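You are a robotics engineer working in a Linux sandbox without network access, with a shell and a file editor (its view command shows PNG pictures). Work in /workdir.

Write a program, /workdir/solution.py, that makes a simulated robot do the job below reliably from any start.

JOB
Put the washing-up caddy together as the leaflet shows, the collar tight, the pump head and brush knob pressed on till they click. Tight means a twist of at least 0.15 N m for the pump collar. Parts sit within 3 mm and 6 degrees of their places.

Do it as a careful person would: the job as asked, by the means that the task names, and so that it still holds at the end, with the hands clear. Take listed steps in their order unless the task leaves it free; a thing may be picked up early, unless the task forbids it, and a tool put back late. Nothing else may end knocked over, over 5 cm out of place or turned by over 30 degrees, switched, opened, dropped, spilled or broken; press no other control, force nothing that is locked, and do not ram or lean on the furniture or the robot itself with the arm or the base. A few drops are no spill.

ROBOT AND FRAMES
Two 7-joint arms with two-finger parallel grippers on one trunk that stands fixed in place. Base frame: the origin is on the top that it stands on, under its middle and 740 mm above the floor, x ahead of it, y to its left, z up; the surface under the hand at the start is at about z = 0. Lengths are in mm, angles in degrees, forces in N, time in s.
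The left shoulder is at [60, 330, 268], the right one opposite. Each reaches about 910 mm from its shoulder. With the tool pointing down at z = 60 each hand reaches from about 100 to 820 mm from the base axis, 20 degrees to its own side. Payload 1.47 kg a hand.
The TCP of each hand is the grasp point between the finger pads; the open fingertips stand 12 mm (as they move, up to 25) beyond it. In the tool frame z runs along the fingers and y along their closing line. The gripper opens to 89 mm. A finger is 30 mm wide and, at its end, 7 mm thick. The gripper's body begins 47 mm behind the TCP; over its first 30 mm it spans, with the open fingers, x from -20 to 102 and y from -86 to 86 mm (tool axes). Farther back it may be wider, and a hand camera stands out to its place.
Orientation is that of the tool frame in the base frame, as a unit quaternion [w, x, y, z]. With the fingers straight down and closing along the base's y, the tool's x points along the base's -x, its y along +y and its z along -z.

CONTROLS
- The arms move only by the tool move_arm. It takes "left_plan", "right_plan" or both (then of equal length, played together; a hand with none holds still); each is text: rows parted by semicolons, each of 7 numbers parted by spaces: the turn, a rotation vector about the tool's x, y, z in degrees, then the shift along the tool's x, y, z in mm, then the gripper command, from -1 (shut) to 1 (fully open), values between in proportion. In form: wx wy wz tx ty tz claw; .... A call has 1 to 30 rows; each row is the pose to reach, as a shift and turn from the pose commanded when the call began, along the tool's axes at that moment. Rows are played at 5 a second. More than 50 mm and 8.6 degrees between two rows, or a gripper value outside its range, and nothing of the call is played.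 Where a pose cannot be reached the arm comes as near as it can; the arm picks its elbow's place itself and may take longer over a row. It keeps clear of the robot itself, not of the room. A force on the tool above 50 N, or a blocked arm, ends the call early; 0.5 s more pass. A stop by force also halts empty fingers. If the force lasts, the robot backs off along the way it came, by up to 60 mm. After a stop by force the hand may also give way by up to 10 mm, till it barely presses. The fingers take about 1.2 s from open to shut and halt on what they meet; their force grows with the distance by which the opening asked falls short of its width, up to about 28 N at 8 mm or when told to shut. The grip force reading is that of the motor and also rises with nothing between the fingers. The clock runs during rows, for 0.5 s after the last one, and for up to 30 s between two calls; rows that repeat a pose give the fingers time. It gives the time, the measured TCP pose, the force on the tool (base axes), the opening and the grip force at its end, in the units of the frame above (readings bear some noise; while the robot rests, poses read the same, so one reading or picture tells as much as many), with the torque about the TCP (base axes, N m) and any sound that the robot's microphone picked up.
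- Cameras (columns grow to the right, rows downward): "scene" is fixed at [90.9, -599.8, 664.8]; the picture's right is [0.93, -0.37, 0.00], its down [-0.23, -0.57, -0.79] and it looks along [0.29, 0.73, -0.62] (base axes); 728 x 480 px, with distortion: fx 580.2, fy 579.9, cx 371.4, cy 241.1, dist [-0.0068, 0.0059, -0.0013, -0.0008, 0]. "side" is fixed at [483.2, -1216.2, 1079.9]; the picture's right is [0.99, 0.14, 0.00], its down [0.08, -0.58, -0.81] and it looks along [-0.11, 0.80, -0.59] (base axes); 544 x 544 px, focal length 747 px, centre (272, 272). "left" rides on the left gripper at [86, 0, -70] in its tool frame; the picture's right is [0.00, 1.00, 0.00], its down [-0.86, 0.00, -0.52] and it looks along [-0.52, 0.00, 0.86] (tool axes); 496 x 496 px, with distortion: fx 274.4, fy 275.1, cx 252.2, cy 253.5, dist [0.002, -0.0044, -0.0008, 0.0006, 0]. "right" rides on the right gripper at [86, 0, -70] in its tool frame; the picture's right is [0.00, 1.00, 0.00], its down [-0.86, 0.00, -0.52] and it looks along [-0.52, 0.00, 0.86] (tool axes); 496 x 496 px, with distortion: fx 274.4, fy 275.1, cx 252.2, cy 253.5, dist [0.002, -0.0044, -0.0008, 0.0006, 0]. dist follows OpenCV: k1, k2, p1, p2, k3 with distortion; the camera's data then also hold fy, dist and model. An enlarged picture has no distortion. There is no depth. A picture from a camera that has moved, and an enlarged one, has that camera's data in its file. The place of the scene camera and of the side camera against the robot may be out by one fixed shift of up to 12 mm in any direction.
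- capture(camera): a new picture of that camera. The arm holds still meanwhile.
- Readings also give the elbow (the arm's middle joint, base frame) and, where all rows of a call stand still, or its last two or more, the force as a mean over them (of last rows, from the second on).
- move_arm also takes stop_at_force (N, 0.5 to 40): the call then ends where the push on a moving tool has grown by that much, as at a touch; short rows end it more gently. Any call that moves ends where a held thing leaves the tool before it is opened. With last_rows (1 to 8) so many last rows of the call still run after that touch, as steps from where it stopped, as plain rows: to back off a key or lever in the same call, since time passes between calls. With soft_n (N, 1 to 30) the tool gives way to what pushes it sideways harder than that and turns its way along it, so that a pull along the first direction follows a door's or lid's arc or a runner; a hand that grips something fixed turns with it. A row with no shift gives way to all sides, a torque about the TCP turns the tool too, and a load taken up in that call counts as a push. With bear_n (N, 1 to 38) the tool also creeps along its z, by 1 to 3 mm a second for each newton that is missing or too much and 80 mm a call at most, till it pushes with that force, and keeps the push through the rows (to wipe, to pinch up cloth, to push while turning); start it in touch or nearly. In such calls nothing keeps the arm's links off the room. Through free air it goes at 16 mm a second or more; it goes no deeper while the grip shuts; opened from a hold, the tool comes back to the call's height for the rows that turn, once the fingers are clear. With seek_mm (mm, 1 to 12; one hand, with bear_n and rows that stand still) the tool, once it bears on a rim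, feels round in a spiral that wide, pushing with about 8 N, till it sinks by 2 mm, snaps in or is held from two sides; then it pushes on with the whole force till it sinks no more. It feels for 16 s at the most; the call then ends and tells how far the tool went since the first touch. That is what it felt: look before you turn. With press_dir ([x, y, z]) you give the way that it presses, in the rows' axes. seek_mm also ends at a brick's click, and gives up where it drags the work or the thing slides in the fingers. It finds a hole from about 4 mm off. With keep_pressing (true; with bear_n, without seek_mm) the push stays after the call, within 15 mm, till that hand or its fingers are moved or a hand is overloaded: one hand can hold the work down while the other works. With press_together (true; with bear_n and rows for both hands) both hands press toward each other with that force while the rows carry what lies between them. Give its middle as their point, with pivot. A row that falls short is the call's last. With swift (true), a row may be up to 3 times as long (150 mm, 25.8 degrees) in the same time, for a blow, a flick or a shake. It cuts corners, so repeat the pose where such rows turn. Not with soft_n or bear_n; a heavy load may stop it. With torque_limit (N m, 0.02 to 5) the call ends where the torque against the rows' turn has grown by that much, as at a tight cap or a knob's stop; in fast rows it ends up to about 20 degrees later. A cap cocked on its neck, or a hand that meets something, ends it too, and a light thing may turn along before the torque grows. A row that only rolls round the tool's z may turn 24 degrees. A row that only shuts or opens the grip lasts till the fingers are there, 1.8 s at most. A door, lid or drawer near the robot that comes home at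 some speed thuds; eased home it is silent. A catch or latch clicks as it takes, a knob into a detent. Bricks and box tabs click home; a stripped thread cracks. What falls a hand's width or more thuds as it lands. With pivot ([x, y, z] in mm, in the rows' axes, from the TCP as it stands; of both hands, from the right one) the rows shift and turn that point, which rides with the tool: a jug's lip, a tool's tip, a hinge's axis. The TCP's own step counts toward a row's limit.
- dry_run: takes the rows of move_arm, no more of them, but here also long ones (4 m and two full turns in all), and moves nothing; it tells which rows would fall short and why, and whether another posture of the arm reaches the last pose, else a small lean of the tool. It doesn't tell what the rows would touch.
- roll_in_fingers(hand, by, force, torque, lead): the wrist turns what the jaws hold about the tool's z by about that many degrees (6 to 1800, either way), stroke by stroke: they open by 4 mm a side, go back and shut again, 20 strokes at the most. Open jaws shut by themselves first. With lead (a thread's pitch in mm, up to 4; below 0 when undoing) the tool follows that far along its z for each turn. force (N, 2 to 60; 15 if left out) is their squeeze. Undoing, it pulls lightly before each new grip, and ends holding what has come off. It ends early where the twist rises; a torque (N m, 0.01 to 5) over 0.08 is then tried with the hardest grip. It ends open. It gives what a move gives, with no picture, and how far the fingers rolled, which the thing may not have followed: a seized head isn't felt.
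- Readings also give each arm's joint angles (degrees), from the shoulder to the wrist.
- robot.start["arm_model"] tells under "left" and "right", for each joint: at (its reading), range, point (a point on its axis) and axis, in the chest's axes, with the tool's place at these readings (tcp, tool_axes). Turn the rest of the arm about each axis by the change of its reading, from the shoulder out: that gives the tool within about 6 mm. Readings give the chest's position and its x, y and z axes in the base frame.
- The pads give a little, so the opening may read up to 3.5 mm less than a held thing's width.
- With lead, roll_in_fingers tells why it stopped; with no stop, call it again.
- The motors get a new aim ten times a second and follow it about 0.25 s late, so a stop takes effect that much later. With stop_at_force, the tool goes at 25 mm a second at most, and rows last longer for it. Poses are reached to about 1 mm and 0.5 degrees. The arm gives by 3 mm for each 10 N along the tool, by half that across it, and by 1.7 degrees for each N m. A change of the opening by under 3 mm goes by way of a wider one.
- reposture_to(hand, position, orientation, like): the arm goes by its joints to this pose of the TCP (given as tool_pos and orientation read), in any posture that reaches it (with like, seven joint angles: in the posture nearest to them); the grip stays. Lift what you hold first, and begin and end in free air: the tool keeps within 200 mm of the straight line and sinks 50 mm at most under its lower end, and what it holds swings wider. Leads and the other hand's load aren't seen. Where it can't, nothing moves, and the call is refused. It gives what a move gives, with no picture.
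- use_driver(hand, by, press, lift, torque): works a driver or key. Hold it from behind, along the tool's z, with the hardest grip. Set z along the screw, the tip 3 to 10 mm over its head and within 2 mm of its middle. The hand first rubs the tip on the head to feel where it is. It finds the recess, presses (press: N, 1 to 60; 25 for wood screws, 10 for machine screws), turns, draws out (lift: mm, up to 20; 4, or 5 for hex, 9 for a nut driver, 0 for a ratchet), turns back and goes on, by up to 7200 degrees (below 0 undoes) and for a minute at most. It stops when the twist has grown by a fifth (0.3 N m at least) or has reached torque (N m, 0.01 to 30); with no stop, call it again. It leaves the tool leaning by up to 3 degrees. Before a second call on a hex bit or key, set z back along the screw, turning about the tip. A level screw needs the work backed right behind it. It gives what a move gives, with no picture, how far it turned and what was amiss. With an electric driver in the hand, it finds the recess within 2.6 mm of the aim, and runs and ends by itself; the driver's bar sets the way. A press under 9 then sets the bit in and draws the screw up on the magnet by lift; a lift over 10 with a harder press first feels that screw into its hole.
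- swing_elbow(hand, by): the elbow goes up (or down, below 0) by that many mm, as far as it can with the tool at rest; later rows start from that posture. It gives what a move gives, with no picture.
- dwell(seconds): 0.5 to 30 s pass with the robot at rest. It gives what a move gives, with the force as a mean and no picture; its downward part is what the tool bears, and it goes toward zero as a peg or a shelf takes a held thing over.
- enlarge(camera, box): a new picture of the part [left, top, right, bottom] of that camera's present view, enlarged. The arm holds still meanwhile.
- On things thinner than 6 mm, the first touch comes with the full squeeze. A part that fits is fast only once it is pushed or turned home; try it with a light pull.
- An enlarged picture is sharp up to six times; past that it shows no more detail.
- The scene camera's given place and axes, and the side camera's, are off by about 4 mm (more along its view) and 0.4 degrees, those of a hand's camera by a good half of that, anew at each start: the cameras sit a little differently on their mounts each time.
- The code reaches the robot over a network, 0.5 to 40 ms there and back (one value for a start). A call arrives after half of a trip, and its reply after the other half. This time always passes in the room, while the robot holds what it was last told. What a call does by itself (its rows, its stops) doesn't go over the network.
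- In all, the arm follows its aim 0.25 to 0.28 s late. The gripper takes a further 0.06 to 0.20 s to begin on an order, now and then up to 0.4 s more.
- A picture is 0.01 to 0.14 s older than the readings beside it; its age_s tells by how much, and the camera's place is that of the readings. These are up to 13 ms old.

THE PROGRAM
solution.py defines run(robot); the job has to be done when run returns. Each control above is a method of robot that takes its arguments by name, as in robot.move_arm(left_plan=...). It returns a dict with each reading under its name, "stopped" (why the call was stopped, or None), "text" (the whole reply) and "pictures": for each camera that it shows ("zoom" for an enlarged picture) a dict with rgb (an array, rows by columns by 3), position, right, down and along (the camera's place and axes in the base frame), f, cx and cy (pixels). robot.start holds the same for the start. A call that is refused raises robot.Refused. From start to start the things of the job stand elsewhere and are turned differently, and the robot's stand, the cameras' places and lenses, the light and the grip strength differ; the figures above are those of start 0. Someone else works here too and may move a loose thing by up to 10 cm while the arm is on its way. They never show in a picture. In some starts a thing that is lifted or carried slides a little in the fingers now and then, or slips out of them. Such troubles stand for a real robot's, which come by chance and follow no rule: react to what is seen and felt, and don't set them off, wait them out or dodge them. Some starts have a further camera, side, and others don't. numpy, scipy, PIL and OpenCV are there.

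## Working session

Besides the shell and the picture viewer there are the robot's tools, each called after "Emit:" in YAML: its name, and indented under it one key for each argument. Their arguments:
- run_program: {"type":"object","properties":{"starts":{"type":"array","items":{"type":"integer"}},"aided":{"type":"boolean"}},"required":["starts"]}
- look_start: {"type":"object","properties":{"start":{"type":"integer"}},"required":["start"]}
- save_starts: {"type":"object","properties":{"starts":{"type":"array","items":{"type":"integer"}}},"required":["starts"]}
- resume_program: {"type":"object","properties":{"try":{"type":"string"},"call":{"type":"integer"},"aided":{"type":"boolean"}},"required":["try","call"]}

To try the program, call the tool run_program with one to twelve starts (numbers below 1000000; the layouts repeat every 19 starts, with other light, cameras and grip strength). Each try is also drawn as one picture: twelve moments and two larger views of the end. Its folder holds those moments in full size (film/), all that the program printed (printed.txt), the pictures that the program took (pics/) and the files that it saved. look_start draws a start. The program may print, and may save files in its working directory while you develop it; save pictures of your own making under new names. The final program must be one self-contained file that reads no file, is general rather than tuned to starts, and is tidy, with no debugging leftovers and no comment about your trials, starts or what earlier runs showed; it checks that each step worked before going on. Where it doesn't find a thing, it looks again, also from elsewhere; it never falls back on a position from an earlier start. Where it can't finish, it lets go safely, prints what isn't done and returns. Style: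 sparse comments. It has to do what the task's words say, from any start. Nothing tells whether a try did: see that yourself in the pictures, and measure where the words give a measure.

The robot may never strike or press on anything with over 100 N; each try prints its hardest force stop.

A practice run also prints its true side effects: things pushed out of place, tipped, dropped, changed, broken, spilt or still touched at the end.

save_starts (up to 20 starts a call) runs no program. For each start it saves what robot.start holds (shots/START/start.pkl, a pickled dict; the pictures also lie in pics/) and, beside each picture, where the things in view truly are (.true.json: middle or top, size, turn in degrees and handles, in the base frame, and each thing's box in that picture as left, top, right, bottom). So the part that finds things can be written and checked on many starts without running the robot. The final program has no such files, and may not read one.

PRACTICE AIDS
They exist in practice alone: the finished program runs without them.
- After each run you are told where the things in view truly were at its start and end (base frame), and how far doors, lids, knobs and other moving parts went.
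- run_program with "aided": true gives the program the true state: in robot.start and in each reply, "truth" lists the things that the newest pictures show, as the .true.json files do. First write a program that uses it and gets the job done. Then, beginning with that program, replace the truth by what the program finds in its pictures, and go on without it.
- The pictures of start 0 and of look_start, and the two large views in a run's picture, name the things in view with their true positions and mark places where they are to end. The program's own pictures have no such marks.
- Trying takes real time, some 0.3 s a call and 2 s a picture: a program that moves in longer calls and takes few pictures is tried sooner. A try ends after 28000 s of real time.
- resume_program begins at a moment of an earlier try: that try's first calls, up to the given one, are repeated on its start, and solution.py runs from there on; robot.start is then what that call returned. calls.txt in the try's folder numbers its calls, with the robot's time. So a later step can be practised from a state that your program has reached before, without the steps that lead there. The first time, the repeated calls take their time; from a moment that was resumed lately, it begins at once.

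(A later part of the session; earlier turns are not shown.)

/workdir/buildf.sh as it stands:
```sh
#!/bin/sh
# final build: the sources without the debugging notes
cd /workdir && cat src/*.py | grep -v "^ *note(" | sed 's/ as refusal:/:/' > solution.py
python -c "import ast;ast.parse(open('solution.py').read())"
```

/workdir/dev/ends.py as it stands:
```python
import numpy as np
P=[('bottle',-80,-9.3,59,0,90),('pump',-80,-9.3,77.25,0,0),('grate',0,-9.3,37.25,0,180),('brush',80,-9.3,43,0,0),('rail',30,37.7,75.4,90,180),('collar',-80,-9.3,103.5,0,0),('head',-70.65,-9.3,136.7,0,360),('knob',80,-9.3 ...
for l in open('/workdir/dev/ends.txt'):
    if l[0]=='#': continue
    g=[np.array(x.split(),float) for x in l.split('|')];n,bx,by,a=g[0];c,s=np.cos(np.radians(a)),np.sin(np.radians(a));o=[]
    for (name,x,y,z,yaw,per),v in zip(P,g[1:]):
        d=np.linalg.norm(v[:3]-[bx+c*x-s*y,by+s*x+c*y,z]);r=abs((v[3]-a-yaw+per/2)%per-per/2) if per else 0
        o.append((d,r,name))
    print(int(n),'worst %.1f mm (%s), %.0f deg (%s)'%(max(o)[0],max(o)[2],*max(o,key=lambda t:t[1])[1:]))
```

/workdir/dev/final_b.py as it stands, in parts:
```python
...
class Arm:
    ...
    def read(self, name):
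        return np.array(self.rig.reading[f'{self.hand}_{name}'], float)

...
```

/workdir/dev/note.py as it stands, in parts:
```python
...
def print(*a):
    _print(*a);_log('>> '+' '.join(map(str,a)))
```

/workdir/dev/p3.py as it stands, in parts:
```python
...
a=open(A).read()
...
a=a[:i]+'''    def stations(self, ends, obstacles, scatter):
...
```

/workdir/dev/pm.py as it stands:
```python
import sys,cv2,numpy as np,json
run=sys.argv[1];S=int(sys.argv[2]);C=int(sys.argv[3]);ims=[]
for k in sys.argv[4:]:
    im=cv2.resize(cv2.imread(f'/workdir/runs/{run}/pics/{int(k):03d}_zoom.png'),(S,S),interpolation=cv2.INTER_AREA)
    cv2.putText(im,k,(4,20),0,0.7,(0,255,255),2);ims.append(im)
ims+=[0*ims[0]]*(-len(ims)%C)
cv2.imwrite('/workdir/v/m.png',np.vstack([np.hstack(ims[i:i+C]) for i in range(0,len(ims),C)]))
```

```bash
cd /workdir && ./buildf.sh && grep -n "note(\|pickle\|open(\|truth" solution.py; awk 'length>120{print FILENAME": "FNR}' solution.py; python - <<'E'
import ast,re
src=open('/workdir/solution.py').read();tree=ast.parse(src)
for f in ast.walk(tree):
    if isinstance(f,ast.FunctionDef):
        st={n.id for n in ast.walk(f) if isinstance(n,ast.Name) and isinstance(n.ctx,ast.Store)}|{a.arg for a in f.args.args}
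        ld={n.id for n in ast.walk(f) if isinstance(n,ast.Name) and isinstance(n.ctx,ast.Load)}
        u=st-ld-{'_','self'}
        if u: print(f.name,u)
        if len(re.findall(r'\b'+f.name+r'\b',src))<2 and not f.name.startswith('__'): print('unused def',f.name)
E
diff dev/final_b.py solution.py; cp solution.py dev/final_c.py
```

```text
482a483
>     wobbly: whether it can tip against the side of its seat.
486c487
<                  **looks):
---
>                  wobbly=False, **looks):
490c491
<         self.clicks, self.fast = push >= CLICK, False
---
>         self.clicks, self.fast, self.wobbly = push >= CLICK, False, wobbly
588c589,590
<                 holds=[(6, *bar, rot(Y, np.arange(-90, 91, 30)) @ X)], handles=[(6, [0, 65, 60], [0, 65, 84], [Y, -Y])])
---
>                 wobbly=True, holds=[(6, *bar, rot(Y, np.arange(-90, 91, 30)) @ X)],
>                 handles=[(6, [0, 65, 60], [0, 65, 84], [Y, -Y])])
1869,1870c1871,1872
<     def take(self, part, reach):
<         """Takes hold of a part that lies still, after a last look at it."""
---
>     def take(self, part, reach, leeway=5):
>         """Takes hold of a part that lies still, after a last look at it within that distance."""
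1874c1876
<         offsets = lattice(steps(5, 1.25), steps(5, 1.25), [0])
---
>         offsets = lattice(steps(leeway, 1.25), steps(leeway, 1.25), [0])
2101a2104,2114
>     def straighten(self, part):
>         """Stands a part upright that has tipped against the side of its seat."""
>         reach = self.planner(part).direct()
>         if not reach:
>             raise Trouble(f'neither hand reaches the {part.name}')
>         self.take(part, reach, leeway=1.25)
>         part.pose = part.nearest_twin(self.scene.seat(part), part.pose)
>         reach.arm.move(shifted(part.pose @ reach.grasp.tool, 0.7 * Z), 1, stop_at_force=4)
>         self.setbacks += 1
>         self.leave(reach.arm, part)
> 
2113c2126,2127
<         return length(off[:2, 3]), off[2, 3] + part.thread, angle(off[:3, 2], Z), heading(off[:3, 0])
---
>         beside = length(apply(off, part.mesh.middle * Z)[:2])
>         return beside, off[2, 3] + part.thread, angle(off[:3, 2], Z), heading(off[:3, 0])
2130a2145,2146
>         if on and part.wobbly and beside > 2 + 0.2 * self.setbacks:
>             return self.straighten
```

Emit:
run_program:
  starts: [130,131,132,133,134,135]

```text
start 130: the program ran to its end; ended at 660 s after 333 calls; force stops 0; side effects: none; picture: runs/051_start130/film.png
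truly, at the start (base frame, mm): caddy base middle [347.0, 91.0, 18.0], turned 14.0 degrees; square soap bottle middle [156.0, 408.0, 26.0], turned -11.0 degrees; soap pump middle [410.0, 330.0, 74.0], turned -90.0 degrees; sponge grate middle [255.0, -102.0, 40.0], turned -96.0 degrees; brush head middle [339.0, -71.0, 44.0], turned -96.0 degrees; cloth rail middle [399.0, -117.0, 67.0], turned -6.0 degrees; pump collar middle [335.0, 247.0, 9.0], turned -74.0 degrees; pump head middle [336.0, 402.0, 26.0], turned -90.0 degrees; brush knob middle [334.0, -178.0, 43.0], turned 15.0 degrees; pump packing middle [355.0, 370.0, 24.0], turned -90.0 degrees; leaflet middle [596.0, 97.0, 133.0], turned -88.0 degrees; rail packing middle [319.0, -109.0, 12.0], turned -96.0 degrees; yellow baby t-shirt middle [423.0, -329.0, 23.0], its own corners (two of the hem, then the upper outer ends) [[479.0, -378.0, 35.0], [327.0, -380.0, 2.0], [409.0, -234.0, 1.0], [498.0, -361.0, 27.0]], the middle of its top edge [489.0, -375.0, 2.0], 25% lying open
truly, at the end (base frame, mm): caddy base middle [347.0, 91.0, 18.0], turned 14.0 degrees; square soap bottle middle [271.0, 63.0, 59.0], turned -76.0 degrees; soap pump middle [270.0, 63.0, 77.0], turned -94.0 degrees; sponge grate middle [349.0, 82.0, 37.0], turned 14.0 degrees; brush head middle [426.0, 102.0, 43.0], turned -95.0 degrees; cloth rail middle [367.0, 135.0, 76.0], turned 104.0 degrees; pump collar middle [271.0, 63.0, 103.0], turned -78.0 degrees; pump head middle [280.0, 65.0, 136.0], turned 13.0 degrees; brush knob middle [426.0, 102.0, 73.0], turned 15.0 degrees; red baby t-shirt middle [423.0, 617.0, 20.0], its own corners (two of the hem, then the upper outer ends) [[379.0, 638.0, 1.0], [411.0, 634.0, 2.0],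 [361.0, 647.0, 3.0], [453.0, 563.0, 1.0]], the middle of its top edge [430.0, 686.0, 2.0], 28% lying open; pump packing middle [355.0, 370.0, 24.0], turned -90.0 degrees; yellow baby t-shirt middle [423.0, -329.0, 23.0], its own corners (two of the hem, then the upper outer ends) [[479.0, -378.0, 35.0], [327.0, -380.0, 2.0], [409.0, -234.0, 1.0], [498.0, -361.0, 27.0]], the middle of its top edge [489.0, -375.0, 2.0], 25% lying open
Trying again: the pump head slipped out of the fingers
The caddy is put together.

start 131: the program ran to its end; ended at 671 s after 350 calls; force stops 0; side effects: none; picture: runs/051_start131/film.png
truly, at the start (base frame, mm): caddy base middle [240.0, -28.0, 18.0], turned 4.0 degrees; square soap bottle middle [443.0, 156.0, 48.0], turned 145.0 degrees; soap pump middle [388.0, 242.0, 74.0], turned -93.0 degrees; sponge grate middle [299.0, -232.0, 40.0], turned -90.0 degrees; brush head middle [379.0, -192.0, 44.0], turned -90.0 degrees; cloth rail middle [444.0, -232.0, 67.0], turned 0.0 degrees; pump collar middle [438.0, 233.0, 23.0], turned -177.0 degrees; pump head middle [225.0, 130.0, 12.0], turned 138.0 degrees; brush knob middle [394.0, -276.0, 43.0], turned 150.0 degrees; pump packing middle [336.0, 285.0, 24.0], turned -93.0 degrees; leaflet middle [615.0, 30.0, 133.0], turned -90.0 degrees; rail packing middle [364.0, -232.0, 12.0], turned -90.0 degrees; red baby t-shirt middle [423.0, 517.0, 20.0], its own corners (two of the hem, then the upper outer ends) [[379.0, 538.0, 1.0], [411.0, 534.0, 2.0], [361.0, 547.0, 3.0], [454.0, 463.0, 1.0]], the middle of its top edge [431.0, 586.0, 2.0], 28% lying open; yellow baby t-shirt middle [423.0, -430.0, 23.0], its own corners (two of the hem, then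 the upper outer ends) [[479.0, -478.0, 35.0], [327.0, -480.0, 2.0], [409.0, -334.0, 1.0], [498.0, -461.0, 27.0]], the middle of its top edge [489.0, -475.0, 2.0], 25% lying open
truly, at the end (base frame, mm): caddy base middle [240.0, -28.0, 18.0], turned 4.0 degrees; square soap bottle middle [160.0, -41.0, 59.0], turned -176.0 degrees; soap pump middle [160.0, -41.0, 77.0], turned -108.0 degrees; sponge grate middle [241.0, -37.0, 37.0], turned -176.0 degrees; brush head middle [321.0, -32.0, 43.0], turned -86.0 degrees; cloth rail middle [267.0, 11.0, 76.0], turned -86.0 degrees; pump collar middle [160.0, -41.0, 103.0], turned 80.0 degrees; pump head middle [169.0, -41.0, 136.0], turned 4.0 degrees; brush knob middle [321.0, -32.0, 73.0], turned 152.0 degrees; red baby t-shirt middle [423.0, 517.0, 20.0], its own corners (two of the hem, then the upper outer ends) [[379.0, 538.0, 1.0], [411.0, 534.0, 2.0], [361.0, 547.0, 3.0], [454.0, 463.0, 1.0]], the middle of its top edge [431.0, 586.0, 2.0], 28% lying open; yellow baby t-shirt middle [423.0, -430.0, 23.0], its own corners (two of the hem, then the upper outer ends) [[479.0, -478.0, 35.0], [327.0, -480.0, 2.0], [409.0, -334.0, 1.0], [498.0, -461.0, 27.0]], the middle of its top edge [489.0, -475.0, 2.0], 25% lying open; pump packing middle [336.0, 285.0, 24.0], turned -93.0 degrees
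Trying again: the rail slipped out of the fingers
The caddy is put together.

start 132: the program ran to its end; ended at 617 s after 318 calls; force stops 0; side effects: none; picture: runs/051_start132/film.png
truly, at the start (base frame, mm): caddy base middle [212.0, 24.0, 18.0], turned 169.0 degrees; square soap bottle middle [150.0, 270.0, 48.0], turned -128.0 degrees; soap pump middle [361.0, 230.0, 74.0], turned -90.0 degrees; sponge grate middle [217.0, -231.0, 40.0], turned -91.0 degrees; brush head middle [296.0, -212.0, 44.0], turned 73.0 degrees; cloth rail middle [362.0, -235.0, 67.0], turned -1.0 degrees; pump collar middle [383.0, -1.0, 9.0], turned -157.0 degrees; pump head middle [265.0, 207.0, 26.0], turned -13.0 degrees; brush knob middle [296.0, -273.0, 43.0], turned -91.0 degrees; leaflet middle [535.0, 51.0, 133.0], turned -89.0 degrees; yellow baby t-shirt middle [373.0, -430.0, 23.0], its own corners (two of the hem, then the upper outer ends) [[429.0, -478.0, 35.0], [277.0, -480.0, 2.0], [359.0, -334.0, 1.0], [448.0, -461.0, 27.0]], the middle of its top edge [439.0, -475.0, 2.0], 25% lying open; pump packing middle [305.0, 270.0, 24.0], turned -90.0 degrees; rail packing middle [282.0, -233.0, 12.0], turned -91.0 degrees
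truly, at the end (base frame, mm): caddy base middle [212.0, 25.0, 18.0], turned 169.0 degrees; square soap bottle middle [293.0, 18.0, 59.0], turned -101.0 degrees; soap pump middle [293.0, 18.0, 77.0], turned -116.0 degrees; sponge grate middle [215.0, 33.0, 37.0], turned -11.0 degrees; brush head middle [135.0, 49.0, 43.0], turned 61.0 degrees; cloth rail middle [176.0, -7.0, 76.0], turned 80.0 degrees; pump collar middle [293.0, 18.0, 103.0], turned -164.0 degrees; pump head middle [284.0, 20.0, 136.0], turned 169.0 degrees; brush knob middle [135.0, 49.0, 73.0], turned -88.0 degrees; red baby t-shirt middle [373.0, 517.0, 20.0], its own corners (two of the hem, then the upper outer ends) [[329.0, 538.0, 1.0], [361.0, 534.0, 2.0], [311.0, 547.0, 3.0], [404.0, 463.0, 1.0]], the middle of its top edge [381.0, 586.0, 2.0], 28% lying open; yellow baby t-shirt middle [373.0, -430.0, 23.0], its own corners (two of the hem, then the upper outer ends) [[429.0, -478.0, 35.0], [277.0, -480.0, 2.0], [359.0, -334.0, 1.0], [448.0, -461.0, 27.0]], the middle of its top edge [439.0, -475.0, 2.0], 25% lying open; pump packing middle [305.0, 270.0, 24.0], turned -90.0 degrees
The caddy is put together.

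start 133: the program ran to its end; ended at 680 s after 337 calls; force stops 0; side effects: none; picture: runs/051_start133/film.png
truly, at the start (base frame, mm): caddy base middle [212.0, 70.0, 18.0], turned 131.0 degrees; square soap bottle middle [464.0, 155.0, 48.0], turned 136.0 degrees; soap pump middle [411.0, 280.0, 74.0], turned -90.0 degrees; sponge grate middle [308.0, -220.0, 40.0], turned -84.0 degrees; brush head middle [386.0, -136.0, 44.0], turned -94.0 degrees; cloth rail middle [448.0, -180.0, 67.0], turned -4.0 degrees; pump collar middle [401.0, 416.0, 16.0], turned 165.0 degrees; pump head middle [285.0, 442.0, 12.0], turned -94.0 degrees; brush knob middle [390.0, -235.0, 43.0], turned 160.0 degrees; pump packing middle [355.0, 320.0, 24.0], turned -90.0 degrees; rail packing middle [368.0, -175.0, 12.0], turned -94.0 degrees; leaflet middle [615.0, 80.0, 133.0], turned -90.0 degrees; red baby t-shirt middle [423.0, 567.0, 20.0], its own corners (two of the hem, then the upper outer ends) [[379.0, 588.0, 1.0], [411.0, 584.0, 2.0], [361.0, 597.0, 3.0], [454.0, 513.0, 1.0]], the middle of its top edge [431.0, 636.0, 2.0], 28% lying open; yellow baby t-shirt middle [423.0, -380.0, 23.0], its own corners (two of the hem, then the upper outer ends) [[479.0, -428.0, 35.0], [327.0, -430.0, 2.0], [409.0, -284.0, 1.0], [498.0, -411.0, 27.0]], the middle of its top edge [489.0, -425.0, 2.0], 25% lying open
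truly, at the end (base frame, mm): caddy base middle [212.0, 70.0, 18.0], turned 131.0 degrees; square soap bottle middle [271.0, 15.0, 59.0], turned 131.0 degrees; soap pump middle [271.0, 15.0, 77.0], turned -129.0 degrees; sponge grate middle [219.0, 76.0, 37.0], turned -49.0 degrees; brush head middle [167.0, 136.0, 43.0], turned -124.0 degrees; cloth rail middle [163.0, 68.0, 76.0], turned 41.0 degrees; pump collar middle [271.0, 15.0, 103.0], turned 83.0 degrees; pump head middle [265.0, 22.0, 137.0], turned 130.0 degrees; brush knob middle [167.0, 136.0, 73.0], turned 160.0 degrees; red baby t-shirt middle [423.0, 567.0, 20.0], its own corners (two of the hem, then the upper outer ends) [[379.0, 588.0, 1.0], [411.0, 584.0, 2.0], [361.0, 597.0, 3.0], [454.0, 513.0, 1.0]], the middle of its top edge [431.0, 636.0, 2.0], 28% lying open; yellow baby t-shirt middle [423.0, -380.0, 23.0], its own corners (two of the hem, then the upper outer ends) [[479.0, -428.0, 35.0], [327.0, -430.0, 2.0], [409.0, -284.0, 1.0], [498.0, -411.0, 27.0]], the middle of its top edge [489.0, -425.0, 2.0], 25% lying open; pump packing middle [355.0, 320.0, 24.0], turned -90.0 degrees
Trying again: the grate slipped out of the fingers
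The caddy is put together.

start 134: the program ran to its end; ended at 582 s after 307 calls; force stops 0; side effects: none; picture: runs/051_start134/film.png
truly, at the start (base frame, mm): caddy base middle [217.0, -26.0, 18.0], turned -170.0 degrees; square soap bottle middle [338.0, 326.0, 62.0], turned -179.0 degrees; soap pump middle [360.0, 230.0, 74.0], turned -90.0 degrees; sponge grate middle [236.0, -219.0, 40.0], turned -86.0 degrees; brush head middle [313.0, -174.0, 44.0], turned -86.0 degrees; cloth rail middle [381.0, -209.0, 67.0], turned 4.0 degrees; pump collar middle [253.0, 193.0, 23.0], turned 91.0 degrees; pump head middle [307.0, 268.0, 26.0], turned 172.0 degrees; brush knob middle [319.0, -253.0, 43.0], turned -86.0 degrees; leaflet middle [548.0, 72.0, 133.0], turned -94.0 degrees; pump packing middle [305.0, 270.0, 24.0], turned -90.0 degrees; rail packing middle [301.0, -214.0, 12.0], turned -86.0 degrees; yellow baby t-shirt middle [373.0, -429.0, 23.0], its own corners (two of the hem, then the upper outer ends) [[429.0, -478.0, 35.0], [277.0, -480.0, 2.0], [359.0, -334.0, 1.0], [448.0, -461.0, 27.0]], the middle of its top edge [440.0, -475.0, 2.0], 25% lying open
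truly, at the end (base frame, mm): caddy base middle [217.0, -26.0, 18.0], turned -170.0 degrees; square soap bottle middle [293.0, -3.0, 59.0], turned 101.0 degrees; soap pump middle [294.0, -3.0, 77.0], turned -93.0 degrees; sponge grate middle [215.0, -18.0, 37.0], turned -169.0 degrees; brush head middle [136.0, -32.0, 43.0], turned -86.0 degrees; cloth rail middle [194.0, -69.0, 76.0], turned -80.0 degrees; pump collar middle [293.0, -3.0, 103.0], turned 6.0 degrees; pump head middle [284.0, -5.0, 136.0], turned -170.0 degrees; brush knob middle [136.0, -32.0, 73.0], turned -89.0 degrees; red baby t-shirt middle [373.0, 517.0, 20.0], its own corners (two of the hem, then the upper outer ends) [[329.0, 538.0, 1.0], [361.0, 534.0, 2.0], [311.0, 547.0, 3.0], [403.0, 463.0, 1.0]], the middle of its top edge [380.0, 586.0, 2.0], 28% lying open; yellow baby t-shirt middle [373.0, -429.0, 23.0], its own corners (two of the hem, then the upper outer ends) [[429.0, -478.0, 35.0], [277.0, -480.0, 2.0], [359.0, -334.0, 1.0], [448.0, -461.0, 27.0]], the middle of its top edge [440.0, -475.0, 2.0], 25% lying open; pump packing middle [305.0, 270.0, 24.0], turned -90.0 degrees
The caddy is put together.

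start 135: the program ran to its end; ended at 627 s after 312 calls; force stops 0; side effects: none; picture: runs/051_start135/film.png
truly, at the start (base frame, mm): caddy base middle [330.0, -13.0, 18.0], turned -87.0 degrees; square soap bottle middle [152.0, 173.0, 48.0], turned 6.0 degrees; soap pump middle [369.0, 189.0, 74.0], turned -93.0 degrees; sponge grate middle [257.0, -281.0, 40.0], turned 21.0 degrees; brush head middle [354.0, -205.0, 44.0], turned 54.0 degrees; cloth rail middle [408.0, -260.0, 67.0], turned 2.0 degrees; pump collar middle [308.0, 365.0, 9.0], turned -15.0 degrees; pump head middle [217.0, -72.0, 12.0], turned 134.0 degrees; brush knob middle [345.0, -302.0, 43.0], turned -88.0 degrees; leaflet middle [558.0, 56.0, 133.0], turned -87.0 degrees; pump packing middle [316.0, 232.0, 24.0], turned -93.0 degrees; rail packing middle [328.0, -263.0, 12.0], turned -88.0 degrees; red baby t-shirt middle [373.0, 467.0, 20.0], its own corners (two of the hem, then the upper outer ends) [[329.0, 488.0, 1.0], [361.0, 484.0, 2.0], [311.0, 497.0, 3.0], [404.0, 413.0, 1.0]], the middle of its top edge [381.0, 536.0, 2.0], 28% lying open; yellow baby t-shirt middle [373.0, -480.0, 23.0], its own corners (two of the hem, then the upper outer ends) [[429.0, -528.0, 35.0], [277.0, -530.0, 2.0], [359.0, -384.0, 1.0], [448.0, -511.0, 27.0]], the middle of its top edge [439.0, -525.0, 2.0], 25% lying open
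truly, at the end (base frame, mm): caddy base middle [330.0, -13.0, 18.0], turned -87.0 degrees; square soap bottle middle [317.0, 67.0, 59.0], turned -87.0 degrees; soap pump middle [317.0, 67.0, 77.0], turned -100.0 degrees; sponge grate middle [321.0, -14.0, 37.0], turned -88.0 degrees; brush head middle [325.0, -93.0, 43.0], turned 14.0 degrees; cloth rail middle [368.0, -41.0, 76.0], turned -177.0 degrees; pump collar middle [317.0, 67.0, 103.0], turned -70.0 degrees; pump head middle [318.0, 58.0, 136.0], turned -87.0 degrees; brush knob middle [325.0, -93.0, 73.0], turned -89.0 degrees; yellow baby t-shirt middle [373.0, -480.0, 23.0], its own corners (two of the hem, then the upper outer ends) [[429.0, -528.0, 35.0], [277.0, -530.0, 2.0], [359.0, -384.0, 1.0], [448.0, -511.0, 27.0]], the middle of its top edge [439.0, -525.0, 2.0], 25% lying open; red baby t-shirt middle [373.0, 467.0, 20.0], its own corners (two of the hem, then the upper outer ends) [[329.0, 488.0, 1.0], [361.0, 484.0, 2.0], [311.0, 497.0, 3.0], [404.0, 413.0, 1.0]], the middle of its top edge [381.0, 536.0, 2.0], 28% lying open; rail packing middle [328.0, -263.0, 12.0], turned -88.0 degrees
The caddy is put together.
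```

```bash
cd /workdir && cat >> dev/ends.txt <<'E'
130 347 91 14 | 271 63 59 -76 | 270 63 77 -94 | 349 82 37 14 | 426 102 43 -95 | 367 135 76 104 | 271 63 103 -78 | 280 65 136 13 | 426 102 73 15
131 240 -28 4 | 160 -41 59 -176 | 160 -41 77 -108 | 241 -37 37 -176 | 321 -32 43 -86 | 267 11 76 -86 | 160 -41 103 80 | 169 -41 136 4 | 321 -32 73 152
132 212 25 169 | 293 18 59 -101 | 293 18 77 -116 | 215 33 37 -11 | 135 49 43 61 | 176 -7 76 80 | 293 18 103 -164 | 284 20 136 169 | 135 49 73 -88
133 212 70 131 | 271 15 59 131 | 271 15 77 -129 | 219 76 37 -49 | 167 136 43 -124 | 163 68 76 41 | 271 15 103 83 | 265 22 137 130 | 167 136 73 160
134 217 -26 -170 | 293 -3 59 101 | 294 -3 77 -93 | 215 -18 37 -169 | 136 -32 43 -86 | 194 -69 76 -80 | 293 -3 103 6 | 284 -5 136 -170 | 136 -32 73 -89
135 330 -13 -87 | 317 67 59 -87 | 317 67 77 -100 | 321 -14 37 -88 | 325 -93 43 14 | 368 -41 76 -177 | 317 67 103 -70 | 318 58 136 -87 | 325 -93 73 -89
E
python dev/ends.py | tail -6; for s in 130 131 133; do ls runs/051_start$s/pics | grep zoom.png | cut -c1-3 | tr '\n' ' '; echo; done
```

```text
130 worst 1.7 mm (pump), 1 deg (head)
131 worst 2.1 mm (collar), 0 deg (bottle)
132 worst 1.7 mm (grate), 1 deg (rail)
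133 worst 1.1 mm (rail), 1 deg (head)
134 worst 1.5 mm (knob), 1 deg (bottle)
135 worst 1.5 mm (head), 1 deg (grate)
011 012 014 015 020 021 026 027 030 031 036 037 044 047 050 056 060 062 067 071 076 089 090 112 113 114 115 121 122 130 141 142 148 149 154 165 166 172 173 179 190 193 197 205 208 210 213 217 228 229 236 237 244 255 256 257 258 267 268 269 270 277 278 284 295 296 297 298 303 304 312 324 325 330 331 338 348 349 350 351 357 358 362 365 367 369 
011 012 014 015 020 021 026 027 030 031 036 037 044 048 050 057 061 063 067 079 080 081 082 091 092 093 094 101 102 110 126 127 133 134 145 155 156 162 163 168 184 186 190 209 210 218 219 227 238 239 240 241 247 248 253 266 267 268 269 274 275 283 296 297 302 303 311 318 321 327 330 334 344 345 346 347 354 355 360 372 375 381 384 386 389 
011 012 014 015 020 021 026 027 030 031 036 037 044 047 051 057 061 066 072 076 083 095 096 097 098 105 106 112 123 124 130 131 138 151 152 157 158 164 175 177 182 192 193 201 202 206 219 221 223 226 230 245 246 247 248 257 258 269 286 287 288 289 294 295 306 320 321 327 328 339 350 351 352 353 358 359 365 368 370 373 
```

Emit:
run_program:
  starts: [164,136,139,140,143,147]

```text
start 164: the program ran to its end; ended at 852 s after 425 calls; force stops 0; side effects: none; picture: runs/052_start164/film.png
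truly, at the start (base frame, mm): caddy base middle [216.0, -76.0, 18.0], turned -45.0 degrees; square soap bottle middle [135.0, 243.0, 26.0], turned -60.0 degrees; soap pump middle [351.0, 133.0, 74.0], turned -92.0 degrees; sponge grate middle [231.0, -349.0, 40.0], turned 90.0 degrees; brush head middle [305.0, -276.0, 44.0], turned -88.0 degrees; cloth rail middle [371.0, -313.0, 67.0], turned 2.0 degrees; pump collar middle [230.0, 97.0, 23.0], turned -107.0 degrees; pump head middle [278.0, 305.0, 12.0], turned 97.0 degrees; brush knob middle [334.0, -358.0, 43.0], turned -76.0 degrees; leaflet middle [540.0, -129.0, 133.0], turned -93.0 degrees; rail packing middle [291.0, -316.0, 12.0], turned -88.0 degrees; yellow baby t-shirt middle [373.0, -529.0, 23.0], its own corners (two of the hem, then the upper outer ends) [[429.0, -578.0, 35.0], [277.0, -580.0, 2.0], [359.0, -434.0, 1.0], [448.0, -561.0, 27.0]], the middle of its top edge [440.0, -575.0, 2.0], 25% lying open; pump packing middle [297.0, 174.0, 24.0], turned -92.0 degrees
truly, at the end (base frame, mm): caddy base middle [216.0, -76.0, 18.0], turned -45.0 degrees; square soap bottle middle [153.0, -26.0, 59.0], turned 45.0 degrees; soap pump middle [153.0, -26.0, 77.0], turned -85.0 degrees; sponge grate middle [209.0, -82.0, 37.0], turned 135.0 degrees; brush head middle [266.0, -139.0, 43.0], turned -88.0 degrees; cloth rail middle [264.0, -71.0, 76.0], turned 45.0 degrees; pump collar middle [153.0, -26.0, 103.0], turned -35.0 degrees; pump head middle [160.0, -33.0, 136.0], turned -45.0 degrees; brush knob middle [266.0, -139.0, 73.0], turned -151.0 degrees; yellow baby t-shirt middle [373.0, -529.0, 23.0], its own corners (two of the hem, then the upper outer ends) [[429.0, -578.0, 35.0],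 [277.0, -580.0, 2.0], [359.0, -434.0, 1.0], [448.0, -561.0, 27.0]], the middle of its top edge [440.0, -575.0, 2.0], 25% lying open; red baby t-shirt middle [373.0, 417.0, 20.0], its own corners (two of the hem, then the upper outer ends) [[329.0, 438.0, 1.0], [361.0, 434.0, 2.0], [311.0, 447.0, 3.0], [404.0, 363.0, 1.0]], the middle of its top edge [380.0, 486.0, 2.0], 28% lying open; rail packing middle [291.0, -316.0, 12.0], turned -88.0 degrees
Trying again: the pump head has shifted in the fingers
The caddy is put together.

start 136: the program ran to its end; ended at 648 s after 354 calls; force stops 0; side effects: none; picture: runs/052_start136/film.png
truly, at the start (base frame, mm): caddy base middle [258.0, 7.0, 18.0], turned -9.0 degrees; square soap bottle middle [351.0, 273.0, 62.0], turned 72.0 degrees; soap pump middle [422.0, 199.0, 74.0], turned -81.0 degrees; sponge grate middle [297.0, -274.0, 40.0], turned -91.0 degrees; brush head middle [377.0, -236.0, 44.0], turned -91.0 degrees; cloth rail middle [441.0, -278.0, 67.0], turned -1.0 degrees; pump collar middle [270.0, 245.0, 23.0], turned 174.0 degrees; pump head middle [488.0, 12.0, 12.0], turned 81.0 degrees; brush knob middle [375.0, -337.0, 43.0], turned 138.0 degrees; rail packing middle [361.0, -276.0, 12.0], turned -91.0 degrees; leaflet middle [615.0, -20.0, 133.0], turned -90.0 degrees; pump packing middle [360.0, 230.0, 24.0], turned -81.0 degrees; yellow baby t-shirt middle [423.0, -479.0, 23.0], its own corners (two of the hem, then the upper outer ends) [[479.0, -528.0, 35.0], [327.0, -530.0, 2.0], [409.0, -384.0, 1.0], [498.0, -511.0, 27.0]], the middle of its top edge [490.0, -525.0, 2.0], 25% lying open
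truly, at the end (base frame, mm): caddy base middle [258.0, 7.0, 18.0], turned -9.0 degrees; square soap bottle middle [177.0, 11.0, 59.0], turned -10.0 degrees; soap pump middle [178.0, 11.0, 77.0], turned -95.0 degrees; sponge grate middle [257.0, -3.0, 37.0], turned 171.0 degrees; brush head middle [335.0, -15.0, 43.0], turned -86.0 degrees; cloth rail middle [294.0, 40.0, 76.0], turned 81.0 degrees; pump collar middle [177.0, 11.0, 103.0], turned 103.0 degrees; pump head middle [188.0, 10.0, 136.0], turned -9.0 degrees; brush knob middle [335.0, -15.0, 73.0], turned 142.0 degrees; yellow baby t-shirt middle [423.0, -479.0, 23.0], its own corners (two of the hem, then the upper outer ends) [[479.0, -528.0, 35.0], [327.0, -530.0, 2.0], [409.0, -384.0, 1.0], [498.0, -511.0, 27.0]], the middle of its top edge [490.0, -525.0, 2.0], 25% lying open; red baby t-shirt middle [423.0, 467.0, 20.0], its own corners (two of the hem, then the upper outer ends) [[379.0, 488.0, 1.0], [411.0, 484.0, 2.0], [361.0, 497.0, 3.0], [454.0, 413.0, 1.0]], the middle of its top edge [430.0, 536.0, 2.0], 28% lying open; rail packing middle [362.0, -276.0, 12.0], turned -91.0 degrees
The caddy is put together.

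start 139: the program ran to its end; ended at 975 s after 450 calls; force stops 0; side effects: caddy rail is still touched; picture: runs/052_start139/film.png
truly, at the start (base frame, mm): caddy base middle [361.0, 84.0, 18.0], turned 94.0 degrees; square soap bottle middle [149.0, 424.0, 53.0], turned -67.0 degrees; soap pump middle [336.0, 289.0, 74.0], turned -98.0 degrees; sponge grate middle [197.0, -95.0, 40.0], turned -177.0 degrees; brush head middle [286.0, -120.0, 44.0], turned -21.0 degrees; cloth rail middle [355.0, -146.0, 67.0], turned 2.0 degrees; pump collar middle [183.0, 204.0, 9.0], turned 160.0 degrees; pump head middle [388.0, 249.0, 12.0], turned -167.0 degrees; brush knob middle [322.0, -204.0, 43.0], turned -77.0 degrees; leaflet middle [557.0, 65.0, 133.0], turned -90.0 degrees; rail packing middle [275.0, -150.0, 12.0], turned -88.0 degrees; pump packing middle [287.0, 336.0, 24.0], turned -98.0 degrees; yellow baby t-shirt middle [373.0, -379.0, 23.0], its own corners (two of the hem, then the upper outer ends) [[429.0, -428.0, 35.0], [277.0, -430.0, 2.0], [359.0, -284.0, 1.0], [448.0, -411.0, 27.0]], the middle of its top edge [440.0, -425.0, 2.0], 25% lying open; red baby t-shirt middle [373.0, 567.0, 20.0], its own corners (two of the hem, then the upper outer ends) [[329.0, 588.0, 1.0], [361.0, 584.0, 2.0], [311.0, 597.0, 3.0], [403.0, 513.0, 1.0]], the middle of its top edge [380.0, 636.0, 2.0], 28% lying open
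truly, at the end (base frame, mm): caddy base middle [361.0, 84.0, 18.0], turned 94.0 degrees; square soap bottle middle [375.0, 5.0, 59.0], turned 4.0 degrees; soap pump middle [375.0, 5.0, 77.0], turned -108.0 degrees; sponge grate middle [370.0, 85.0, 37.0], turned 94.0 degrees; brush head middle [364.0, 164.0, 43.0], turned 15.0 degrees; cloth rail middle [208.0, 102.0, 136.0], turned 4.0 degrees; pump collar middle [375.0, 5.0, 103.0], turned 166.0 degrees; pump head middle [375.0, 15.0, 136.0], turned 93.0 degrees; brush knob middle [364.0, 164.0, 73.0], turned -44.0 degrees; pump packing middle [287.0, 336.0, 24.0], turned -98.0 degrees; rail packing middle [275.0, -150.0, 12.0], turned -88.0 degrees; yellow baby t-shirt middle [373.0, -379.0, 23.0], its own corners (two of the hem, then the upper outer ends) [[429.0, -428.0, 35.0], [277.0, -430.0, 2.0], [359.0, -284.0, 1.0], [448.0, -411.0, 27.0]], the middle of its top edge [440.0, -425.0, 2.0], 25% lying open; leaflet middle [562.0, 65.0, 133.0], turned -88.0 degrees
Trying again: the rail slipped out of the fingers
Trying again: the rail slipped out of the fingers
Trying again: the rail has shifted in the fingers
Trying again: the rail has shifted in the fingers
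Trying again: the rail has shifted in the fingers
Trying again: the left hand met something on its way
Trying again: the rail has shifted in the fingers
Trying again: the rail has shifted in the fingers
Trying again: the rail has shifted in the fingers
Trying again: the rail has shifted in the fingers
Trying again: the rail slipped out of the fingers
Trying again: the left arm finds no way to its work
Trying again: the left arm finds no way to its work
Trying again: the left arm finds no way to its work
Trying again: the left arm finds no way to its work
Trying again: the left arm finds no way to its work
Not done: rail

start 140: the program ran to its end; ended at 737 s after 367 calls; force stops 0; side effects: none; picture: runs/052_start140/film.png
truly, at the start (base frame, mm): caddy base middle [354.0, 26.0, 18.0], turned -106.0 degrees; square soap bottle middle [517.0, 332.0, 53.0], turned -41.0 degrees; soap pump middle [428.0, 233.0, 74.0], turned -86.0 degrees; sponge grate middle [243.0, -219.0, 40.0], turned -86.0 degrees; brush head middle [320.0, -173.0, 44.0], turned -86.0 degrees; cloth rail middle [388.0, -208.0, 67.0], turned 4.0 degrees; pump collar middle [361.0, 277.0, 23.0], turned -165.0 degrees; pump head middle [219.0, 334.0, 12.0], turned -177.0 degrees; brush knob middle [339.0, -237.0, 43.0], turned 39.0 degrees; leaflet middle [593.0, -79.0, 133.0], turned -90.0 degrees; rail packing middle [308.0, -214.0, 12.0], turned -86.0 degrees; pump packing middle [370.0, 269.0, 24.0], turned -86.0 degrees; yellow baby t-shirt middle [423.0, -429.0, 23.0], its own corners (two of the hem, then the upper outer ends) [[479.0, -478.0, 35.0], [327.0, -480.0, 2.0], [409.0, -334.0, 1.0], [498.0, -461.0, 27.0]], the middle of its top edge [490.0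, -475.0, 2.0], 25% lying open
truly, at the end (base frame, mm): caddy base middle [354.0, 26.0, 18.0], turned -106.0 degrees; square soap bottle middle [368.0, 106.0, 59.0], turned -16.0 degrees; soap pump middle [369.0, 106.0, 77.0], turned -97.0 degrees; sponge grate middle [346.0, 28.0, 37.0], turned -106.0 degrees; brush head middle [324.0, -49.0, 43.0], turned -40.0 degrees; cloth rail middle [383.0, -13.0, 76.0], turned 164.0 degrees; pump collar middle [368.0, 106.0, 103.0], turned 179.0 degrees; pump head middle [366.0, 97.0, 136.0], turned -107.0 degrees; brush knob middle [324.0, -49.0, 73.0], turned 38.0 degrees; red baby t-shirt middle [423.0, 517.0, 20.0], its own corners (two of the hem, then the upper outer ends) [[379.0, 538.0, 1.0], [411.0, 534.0, 2.0], [361.0, 547.0, 3.0], [453.0, 463.0, 1.0]], the middle of its top edge [430.0, 586.0, 2.0], 28% lying open; yellow baby t-shirt middle [423.0, -429.0, 23.0], its own corners (two of the hem, then the upper outer ends) [[479.0, -478.0, 35.0], [327.0, -480.0, 2.0], [409.0, -334.0, 1.0], [498.0, -461.0, 27.0]], the middle of its top edge [490.0, -475.0, 2.0], 25% lying open; pump packing middle [370.0, 269.0, 24.0], turned -86.0 degrees
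The caddy is put together.

start 143: the program ran to its end; ended at 887 s after 452 calls; force stops 0; side effects: none; picture: runs/052_start143/film.png
truly, at the start (base frame, mm): caddy base middle [232.0, 126.0, 18.0], turned 177.0 degrees; square soap bottle middle [532.0, 473.0, 26.0], turned 29.0 degrees; soap pump middle [402.0, 325.0, 74.0], turned -85.0 degrees; sponge grate middle [253.0, -148.0, 40.0], turned 92.0 degrees; brush head middle [336.0, -80.0, 44.0], turned -86.0 degrees; cloth rail middle [404.0, -116.0, 67.0], turned 4.0 degrees; pump collar middle [338.0, 308.0, 23.0], turned -177.0 degrees; pump head middle [390.0, 440.0, 26.0], turned 82.0 degrees; brush knob middle [342.0, -160.0, 43.0], turned -86.0 degrees; leaflet middle [584.0, 155.0, 133.0], turned -91.0 degrees; rail packing middle [324.0, -121.0, 12.0], turned -86.0 degrees; red baby t-shirt middle [423.0, 617.0, 20.0], its own corners (two of the hem, then the upper outer ends) [[379.0, 638.0, 1.0], [411.0, 634.0, 2.0], [361.0, 647.0, 3.0], [454.0, 563.0, 1.0]], the middle of its top edge [431.0, 686.0, 2.0], 28% lying open; pump packing middle [344.0, 360.0, 24.0], turned -85.0 degrees; yellow baby t-shirt middle [423.0, -330.0, 23.0], its own corners (two of the hem, then the upper outer ends) [[479.0, -378.0, 35.0], [327.0, -380.0, 2.0], [409.0, -234.0, 1.0], [498.0, -361.0, 27.0]], the middle of its top edge [489.0, -375.0, 2.0], 25% lying open
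truly, at the end (base frame, mm): caddy base middle [232.0, 126.0, 18.0], turned 177.0 degrees; square soap bottle middle [312.0, 130.0, 59.0], turned 177.0 degrees; soap pump middle [312.0, 129.0, 77.0], turned -130.0 degrees; sponge grate middle [232.0, 136.0, 37.0], turned 177.0 degrees; brush head middle [153.0, 140.0, 43.0], turned -75.0 degrees; cloth rail middle [200.0, 90.0, 76.0], turned 87.0 degrees; pump collar middle [312.0, 130.0, 103.0], turned 114.0 degrees; pump head middle [303.0, 130.0, 137.0], turned 177.0 degrees; brush knob middle [153.0, 140.0, 73.0], turned -69.0 degrees; red baby t-shirt middle [423.0, 617.0, 20.0], its own corners (two of the hem, then the upper outer ends) [[379.0, 638.0, 1.0], [411.0, 634.0, 2.0], [361.0, 647.0, 3.0], [454.0, 563.0, 1.0]], the middle of its top edge [431.0, 686.0, 2.0], 28% lying open; pump packing middle [344.0, 360.0, 24.0], turned -85.0 degrees; yellow baby t-shirt middle [423.0, -330.0, 23.0], its own corners (two of the hem, then the upper outer ends) [[479.0, -378.0, 35.0], [327.0, -380.0, 2.0], [409.0, -234.0, 1.0], [498.0, -361.0, 27.0]], the middle of its top edge [489.0, -375.0, 2.0], 25% lying open
Trying again: the pump head slipped out of the fingers
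Trying again: the left arm was stopped on its way: stopped (left hand): the held thing left the tool; the commanded pose is now the measured one
Trying again: the grate lies differently
Trying again: the grate lies differently
Trying again: the brush head is not where it was
Trying again: the knob lies differently
Trying again: the rail is not where it was
Trying again: the rail slipped out of the fingers
The caddy is put together.

start 147: the program ran to its end; ended at 678 s after 368 calls; force stops 0; side effects: none; picture: runs/052_start147/film.png
truly, at the start (base frame, mm): caddy base middle [337.0, 73.0, 18.0], turned -87.0 degrees; square soap bottle middle [455.0, 81.0, 48.0], turned 167.0 degrees; soap pump middle [425.0, 278.0, 74.0], turned -86.0 degrees; sponge grate middle [273.0, -170.0, 40.0], turned -92.0 degrees; brush head middle [354.0, -134.0, 44.0], turned -92.0 degrees; cloth rail middle [418.0, -176.0, 67.0], turned -2.0 degrees; pump collar middle [235.0, 13.0, 9.0], turned 103.0 degrees; pump head middle [220.0, 243.0, 12.0], turned -112.0 degrees; brush knob middle [351.0, -214.0, 43.0], turned -92.0 degrees; rail packing middle [338.0, -173.0, 12.0], turned -92.0 degrees; pump packing middle [367.0, 314.0, 24.0], turned -86.0 degrees; leaflet middle [609.0, 46.0, 133.0], turned -90.0 degrees; yellow baby t-shirt middle [423.0, -380.0, 23.0], its own corners (two of the hem, then the upper outer ends) [[479.0, -428.0, 35.0], [327.0, -430.0, 2.0], [409.0, -284.0, 1.0], [498.0, -411.0, 27.0]], the middle of its top edge [489.0, -425.0, 2.0], 25% lying open; red baby t-shirt middle [423.0, 567.0, 20.0], its own corners (two of the hem, then the upper outer ends) [[379.0, 588.0, 1.0], [411.0, 584.0, 2.0], [361.0, 597.0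, 3.0], [454.0, 513.0, 1.0]], the middle of its top edge [431.0, 636.0, 2.0], 28% lying open
truly, at the end (base frame, mm): caddy base middle [337.0, 73.0, 18.0], turned -87.0 degrees; square soap bottle middle [324.0, 152.0, 59.0], turned -177.0 degrees; soap pump middle [324.0, 152.0, 77.0], turned -166.0 degrees; sponge grate middle [328.0, 72.0, 37.0], turned -87.0 degrees; brush head middle [331.0, -8.0, 43.0], turned -134.0 degrees; cloth rail middle [378.0, 45.0, 76.0], turned 3.0 degrees; pump collar middle [324.0, 152.0, 103.0], turned 61.0 degrees; pump head middle [324.0, 142.0, 137.0], turned -86.0 degrees; brush knob middle [331.0, -8.0, 73.0], turned -89.0 degrees; red baby t-shirt middle [423.0, 567.0, 20.0], its own corners (two of the hem, then the upper outer ends) [[379.0, 588.0, 1.0], [411.0, 584.0, 2.0], [361.0, 597.0, 3.0], [454.0, 513.0, 1.0]], the middle of its top edge [431.0, 636.0, 2.0], 28% lying open; yellow baby t-shirt middle [423.0, -380.0, 23.0], its own corners (two of the hem, then the upper outer ends) [[479.0, -428.0, 35.0], [327.0, -430.0, 2.0], [409.0, -284.0, 1.0], [498.0, -411.0, 27.0]], the middle of its top edge [489.0, -425.0, 2.0], 25% lying open; pump packing middle [367.0, 314.0, 24.0], turned -86.0 degrees
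Trying again: the pump slipped out of the fingers
Trying again: the fingers did not close on the part
The caddy is put together.
```

```bash
cd /workdir && cat >> dev/ends.txt <<'E'
164 216 -76 -45 | 153 -26 59 45 | 153 -26 77 -85 | 209 -82 37 135 | 266 -139 43 -88 | 264 -71 76 45 | 153 -26 103 -35 | 160 -33 136 -45 | 266 -139 73 -151
136 258 7 -9 | 177 11 59 -10 | 178 11 77 -95 | 257 -3 37 171 | 335 -15 43 -86 | 294 40 76 81 | 177 11 103 103 | 188 10 136 -9 | 335 -15 73 142
140 354 26 -106 | 368 106 59 -16 | 369 106 77 -97 | 346 28 37 -106 | 324 -49 43 -40 | 383 -13 76 164 | 368 106 103 179 | 366 97 136 -107 | 324 -49 73 38
143 232 126 177 | 312 130 59 177 | 312 129 77 -130 | 232 136 37 177 | 153 140 43 -75 | 200 90 76 87 | 312 130 103 114 | 303 130 137 177 | 153 140 73 -69
147 337 73 -87 | 324 152 59 -177 | 324 152 77 -166 | 328 72 37 -87 | 331 -8 43 -134 | 378 45 76 3 | 324 152 103 61 | 324 142 137 -86 | 331 -8 73 -89
E
python dev/ends.py | tail -5; sed -n '265,451p' runs/052_start139/calls.txt | awk '{printf "%s:%s:%s ", $1,$2,substr($4,1,4)}'; echo; P=$(ls runs/052_start139/pics | grep zoom.png | cut -c1-3 | awk '$1>=305' | tr '\n' ' '); echo $P; python dev/pm.py 052_start139 220 9 $P
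```

```text
164 worst 1.0 mm (head), 0 deg (bottle)
136 worst 1.8 mm (head), 1 deg (bottle)
140 worst 2.0 mm (pump), 1 deg (head)
143 worst 2.1 mm (pump), 0 deg (bottle)
147 worst 1.9 mm (rail), 1 deg (head)
265:564.0:move 266:564.9:move 267:567.6:repo 268:570.2:repo 269:571.8:repo 270:573.2:repo 271:573.2:enla 272:576.0:repo 273:576.0:enla 274:580.0:repo 275:580.0:enla 276:582.6:repo 277:584.9:repo 278:584.9:enla 279:601.9:move 280:604.1:repo 281:604.1:enla 282:605.6:move 283:608.0:move 284:609.4:move 285:612.0:move 286:612.7:move 287:613.6:move 288:615.8:repo 289:617.8:repo 290:617.8:enla 291:620.0:repo 292:622.0:repo 293:622.0:enla 294:625.3:repo 295:625.4:enla 296:627.5:repo 297:629.4:repo 298:629.4:enla 299:660.8:move 300:663.5:repo 301:663.5:enla 302:665.1:move 303:667.2:move 304:668.6:move 305:670.5:move 306:674.1:repo 307:676.1:repo 308:678.0:repo 309:679.1:move 310:681.9:repo 311:681.9:enla 312:681.9:enla 313:685.2:repo 314:689.0:repo 315:691.9:repo 316:691.9:enla 317:691.9:enla 318:695.3:repo 319:698.8:repo 320:701.8:repo 321:701.8:enla 322:701.8:enla 323:705.4:repo 324:708.6:repo 325:711.5:repo 326:711.5:enla 327:711.6:enla 328:713.4:move 329:715.8:move 330:717.1:move 331:720.1:repo 332:724.3:repo 333:727.1:repo 334:727.1:enla 335:727.2:enla 336:730.5:repo 337:734.4:repo 338:735.9:repo 339:738.3:repo 340:740.6:repo 341:740.7:enla 342:740.7:enla 343:743.6:repo 344:745.9:repo 345:749.9:repo 346:751.3:repo 347:754.3:repo 348:754.3:enla 349:754.3:enla 350:757.8:repo 351:762.2:repo 352:765.0:repo 353:765.0:enla 354:765.0:enla 355:768.1:repo 356:772.1:repo 357:774.4:repo 358:774.5:enla 359:774.5:enla 360:777.5:repo 361:778.6:repo 362:780.2:repo 363:781.9:repo 364:784.4:move 365:785.5:move 366:787.7:move 367:790.1:repo 368:791.7:repo 369:794.0:repo 370:796.0:repo 371:796.0:enla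 372:798.9:repo 373:798.9:enla 374:803.3:repo 375:803.3:enla 376:806.2:repo 377:806.2:enla 378:829.0:repo 379:829.0:enla 380:830.5:move 381:832.9:move 382:834.2:move 383:836.1:move 384:840.3:move 385:842.2:repo 386:842.2:enla 387:845.4:repo 388:845.4:enla 389:850.0:repo 390:850.0:enla 391:853.0:repo 392:853.1:enla 393:879.6:move 394:881.5:repo 395:881.5:enla 396:883.2:move 397:885.5:move 398:886.9:move 399:888.8:move 400:893.9:repo 401:895.8:repo 402:897.7:repo 403:899.6:move 404:901.1:repo 405:902.5:repo 406:902.5:enla 407:902.6:enla 408:904.7:repo 409:906.2:repo 410:908.3:repo 411:910.2:repo 412:912.3:repo 413:914.9:move 414:916.8:move 415:918.8:move 416:920.9:repo 417:922.8:repo 418:922.8:enla 419:925.2:repo 420:927.4:repo 421:927.4:enla 422:931.5:repo 423:931.5:enla 424:933.5:repo 425:935.2:repo 426:935.3:enla 427:953.1:move 428:954.5:repo 429:954.6:enla 430:956.0:move 431:958.5:move 432:959.9:move 433:961.8:move 434:966.1:repo 435:967.4:repo 436:968.9:repo 437:970.3:repo 438:971.3:repo 439:972.6:repo 440:973.7:repo 441:974.7:repo 
306 308 310 314 317 327 330 332 335 339 349 350 354 355 360 361 365 366 373 374 381 382 388 389 393 394 398 399 412 414 416 418 421 428 430 432 434 438 449 450 461 465 467 470 473
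```

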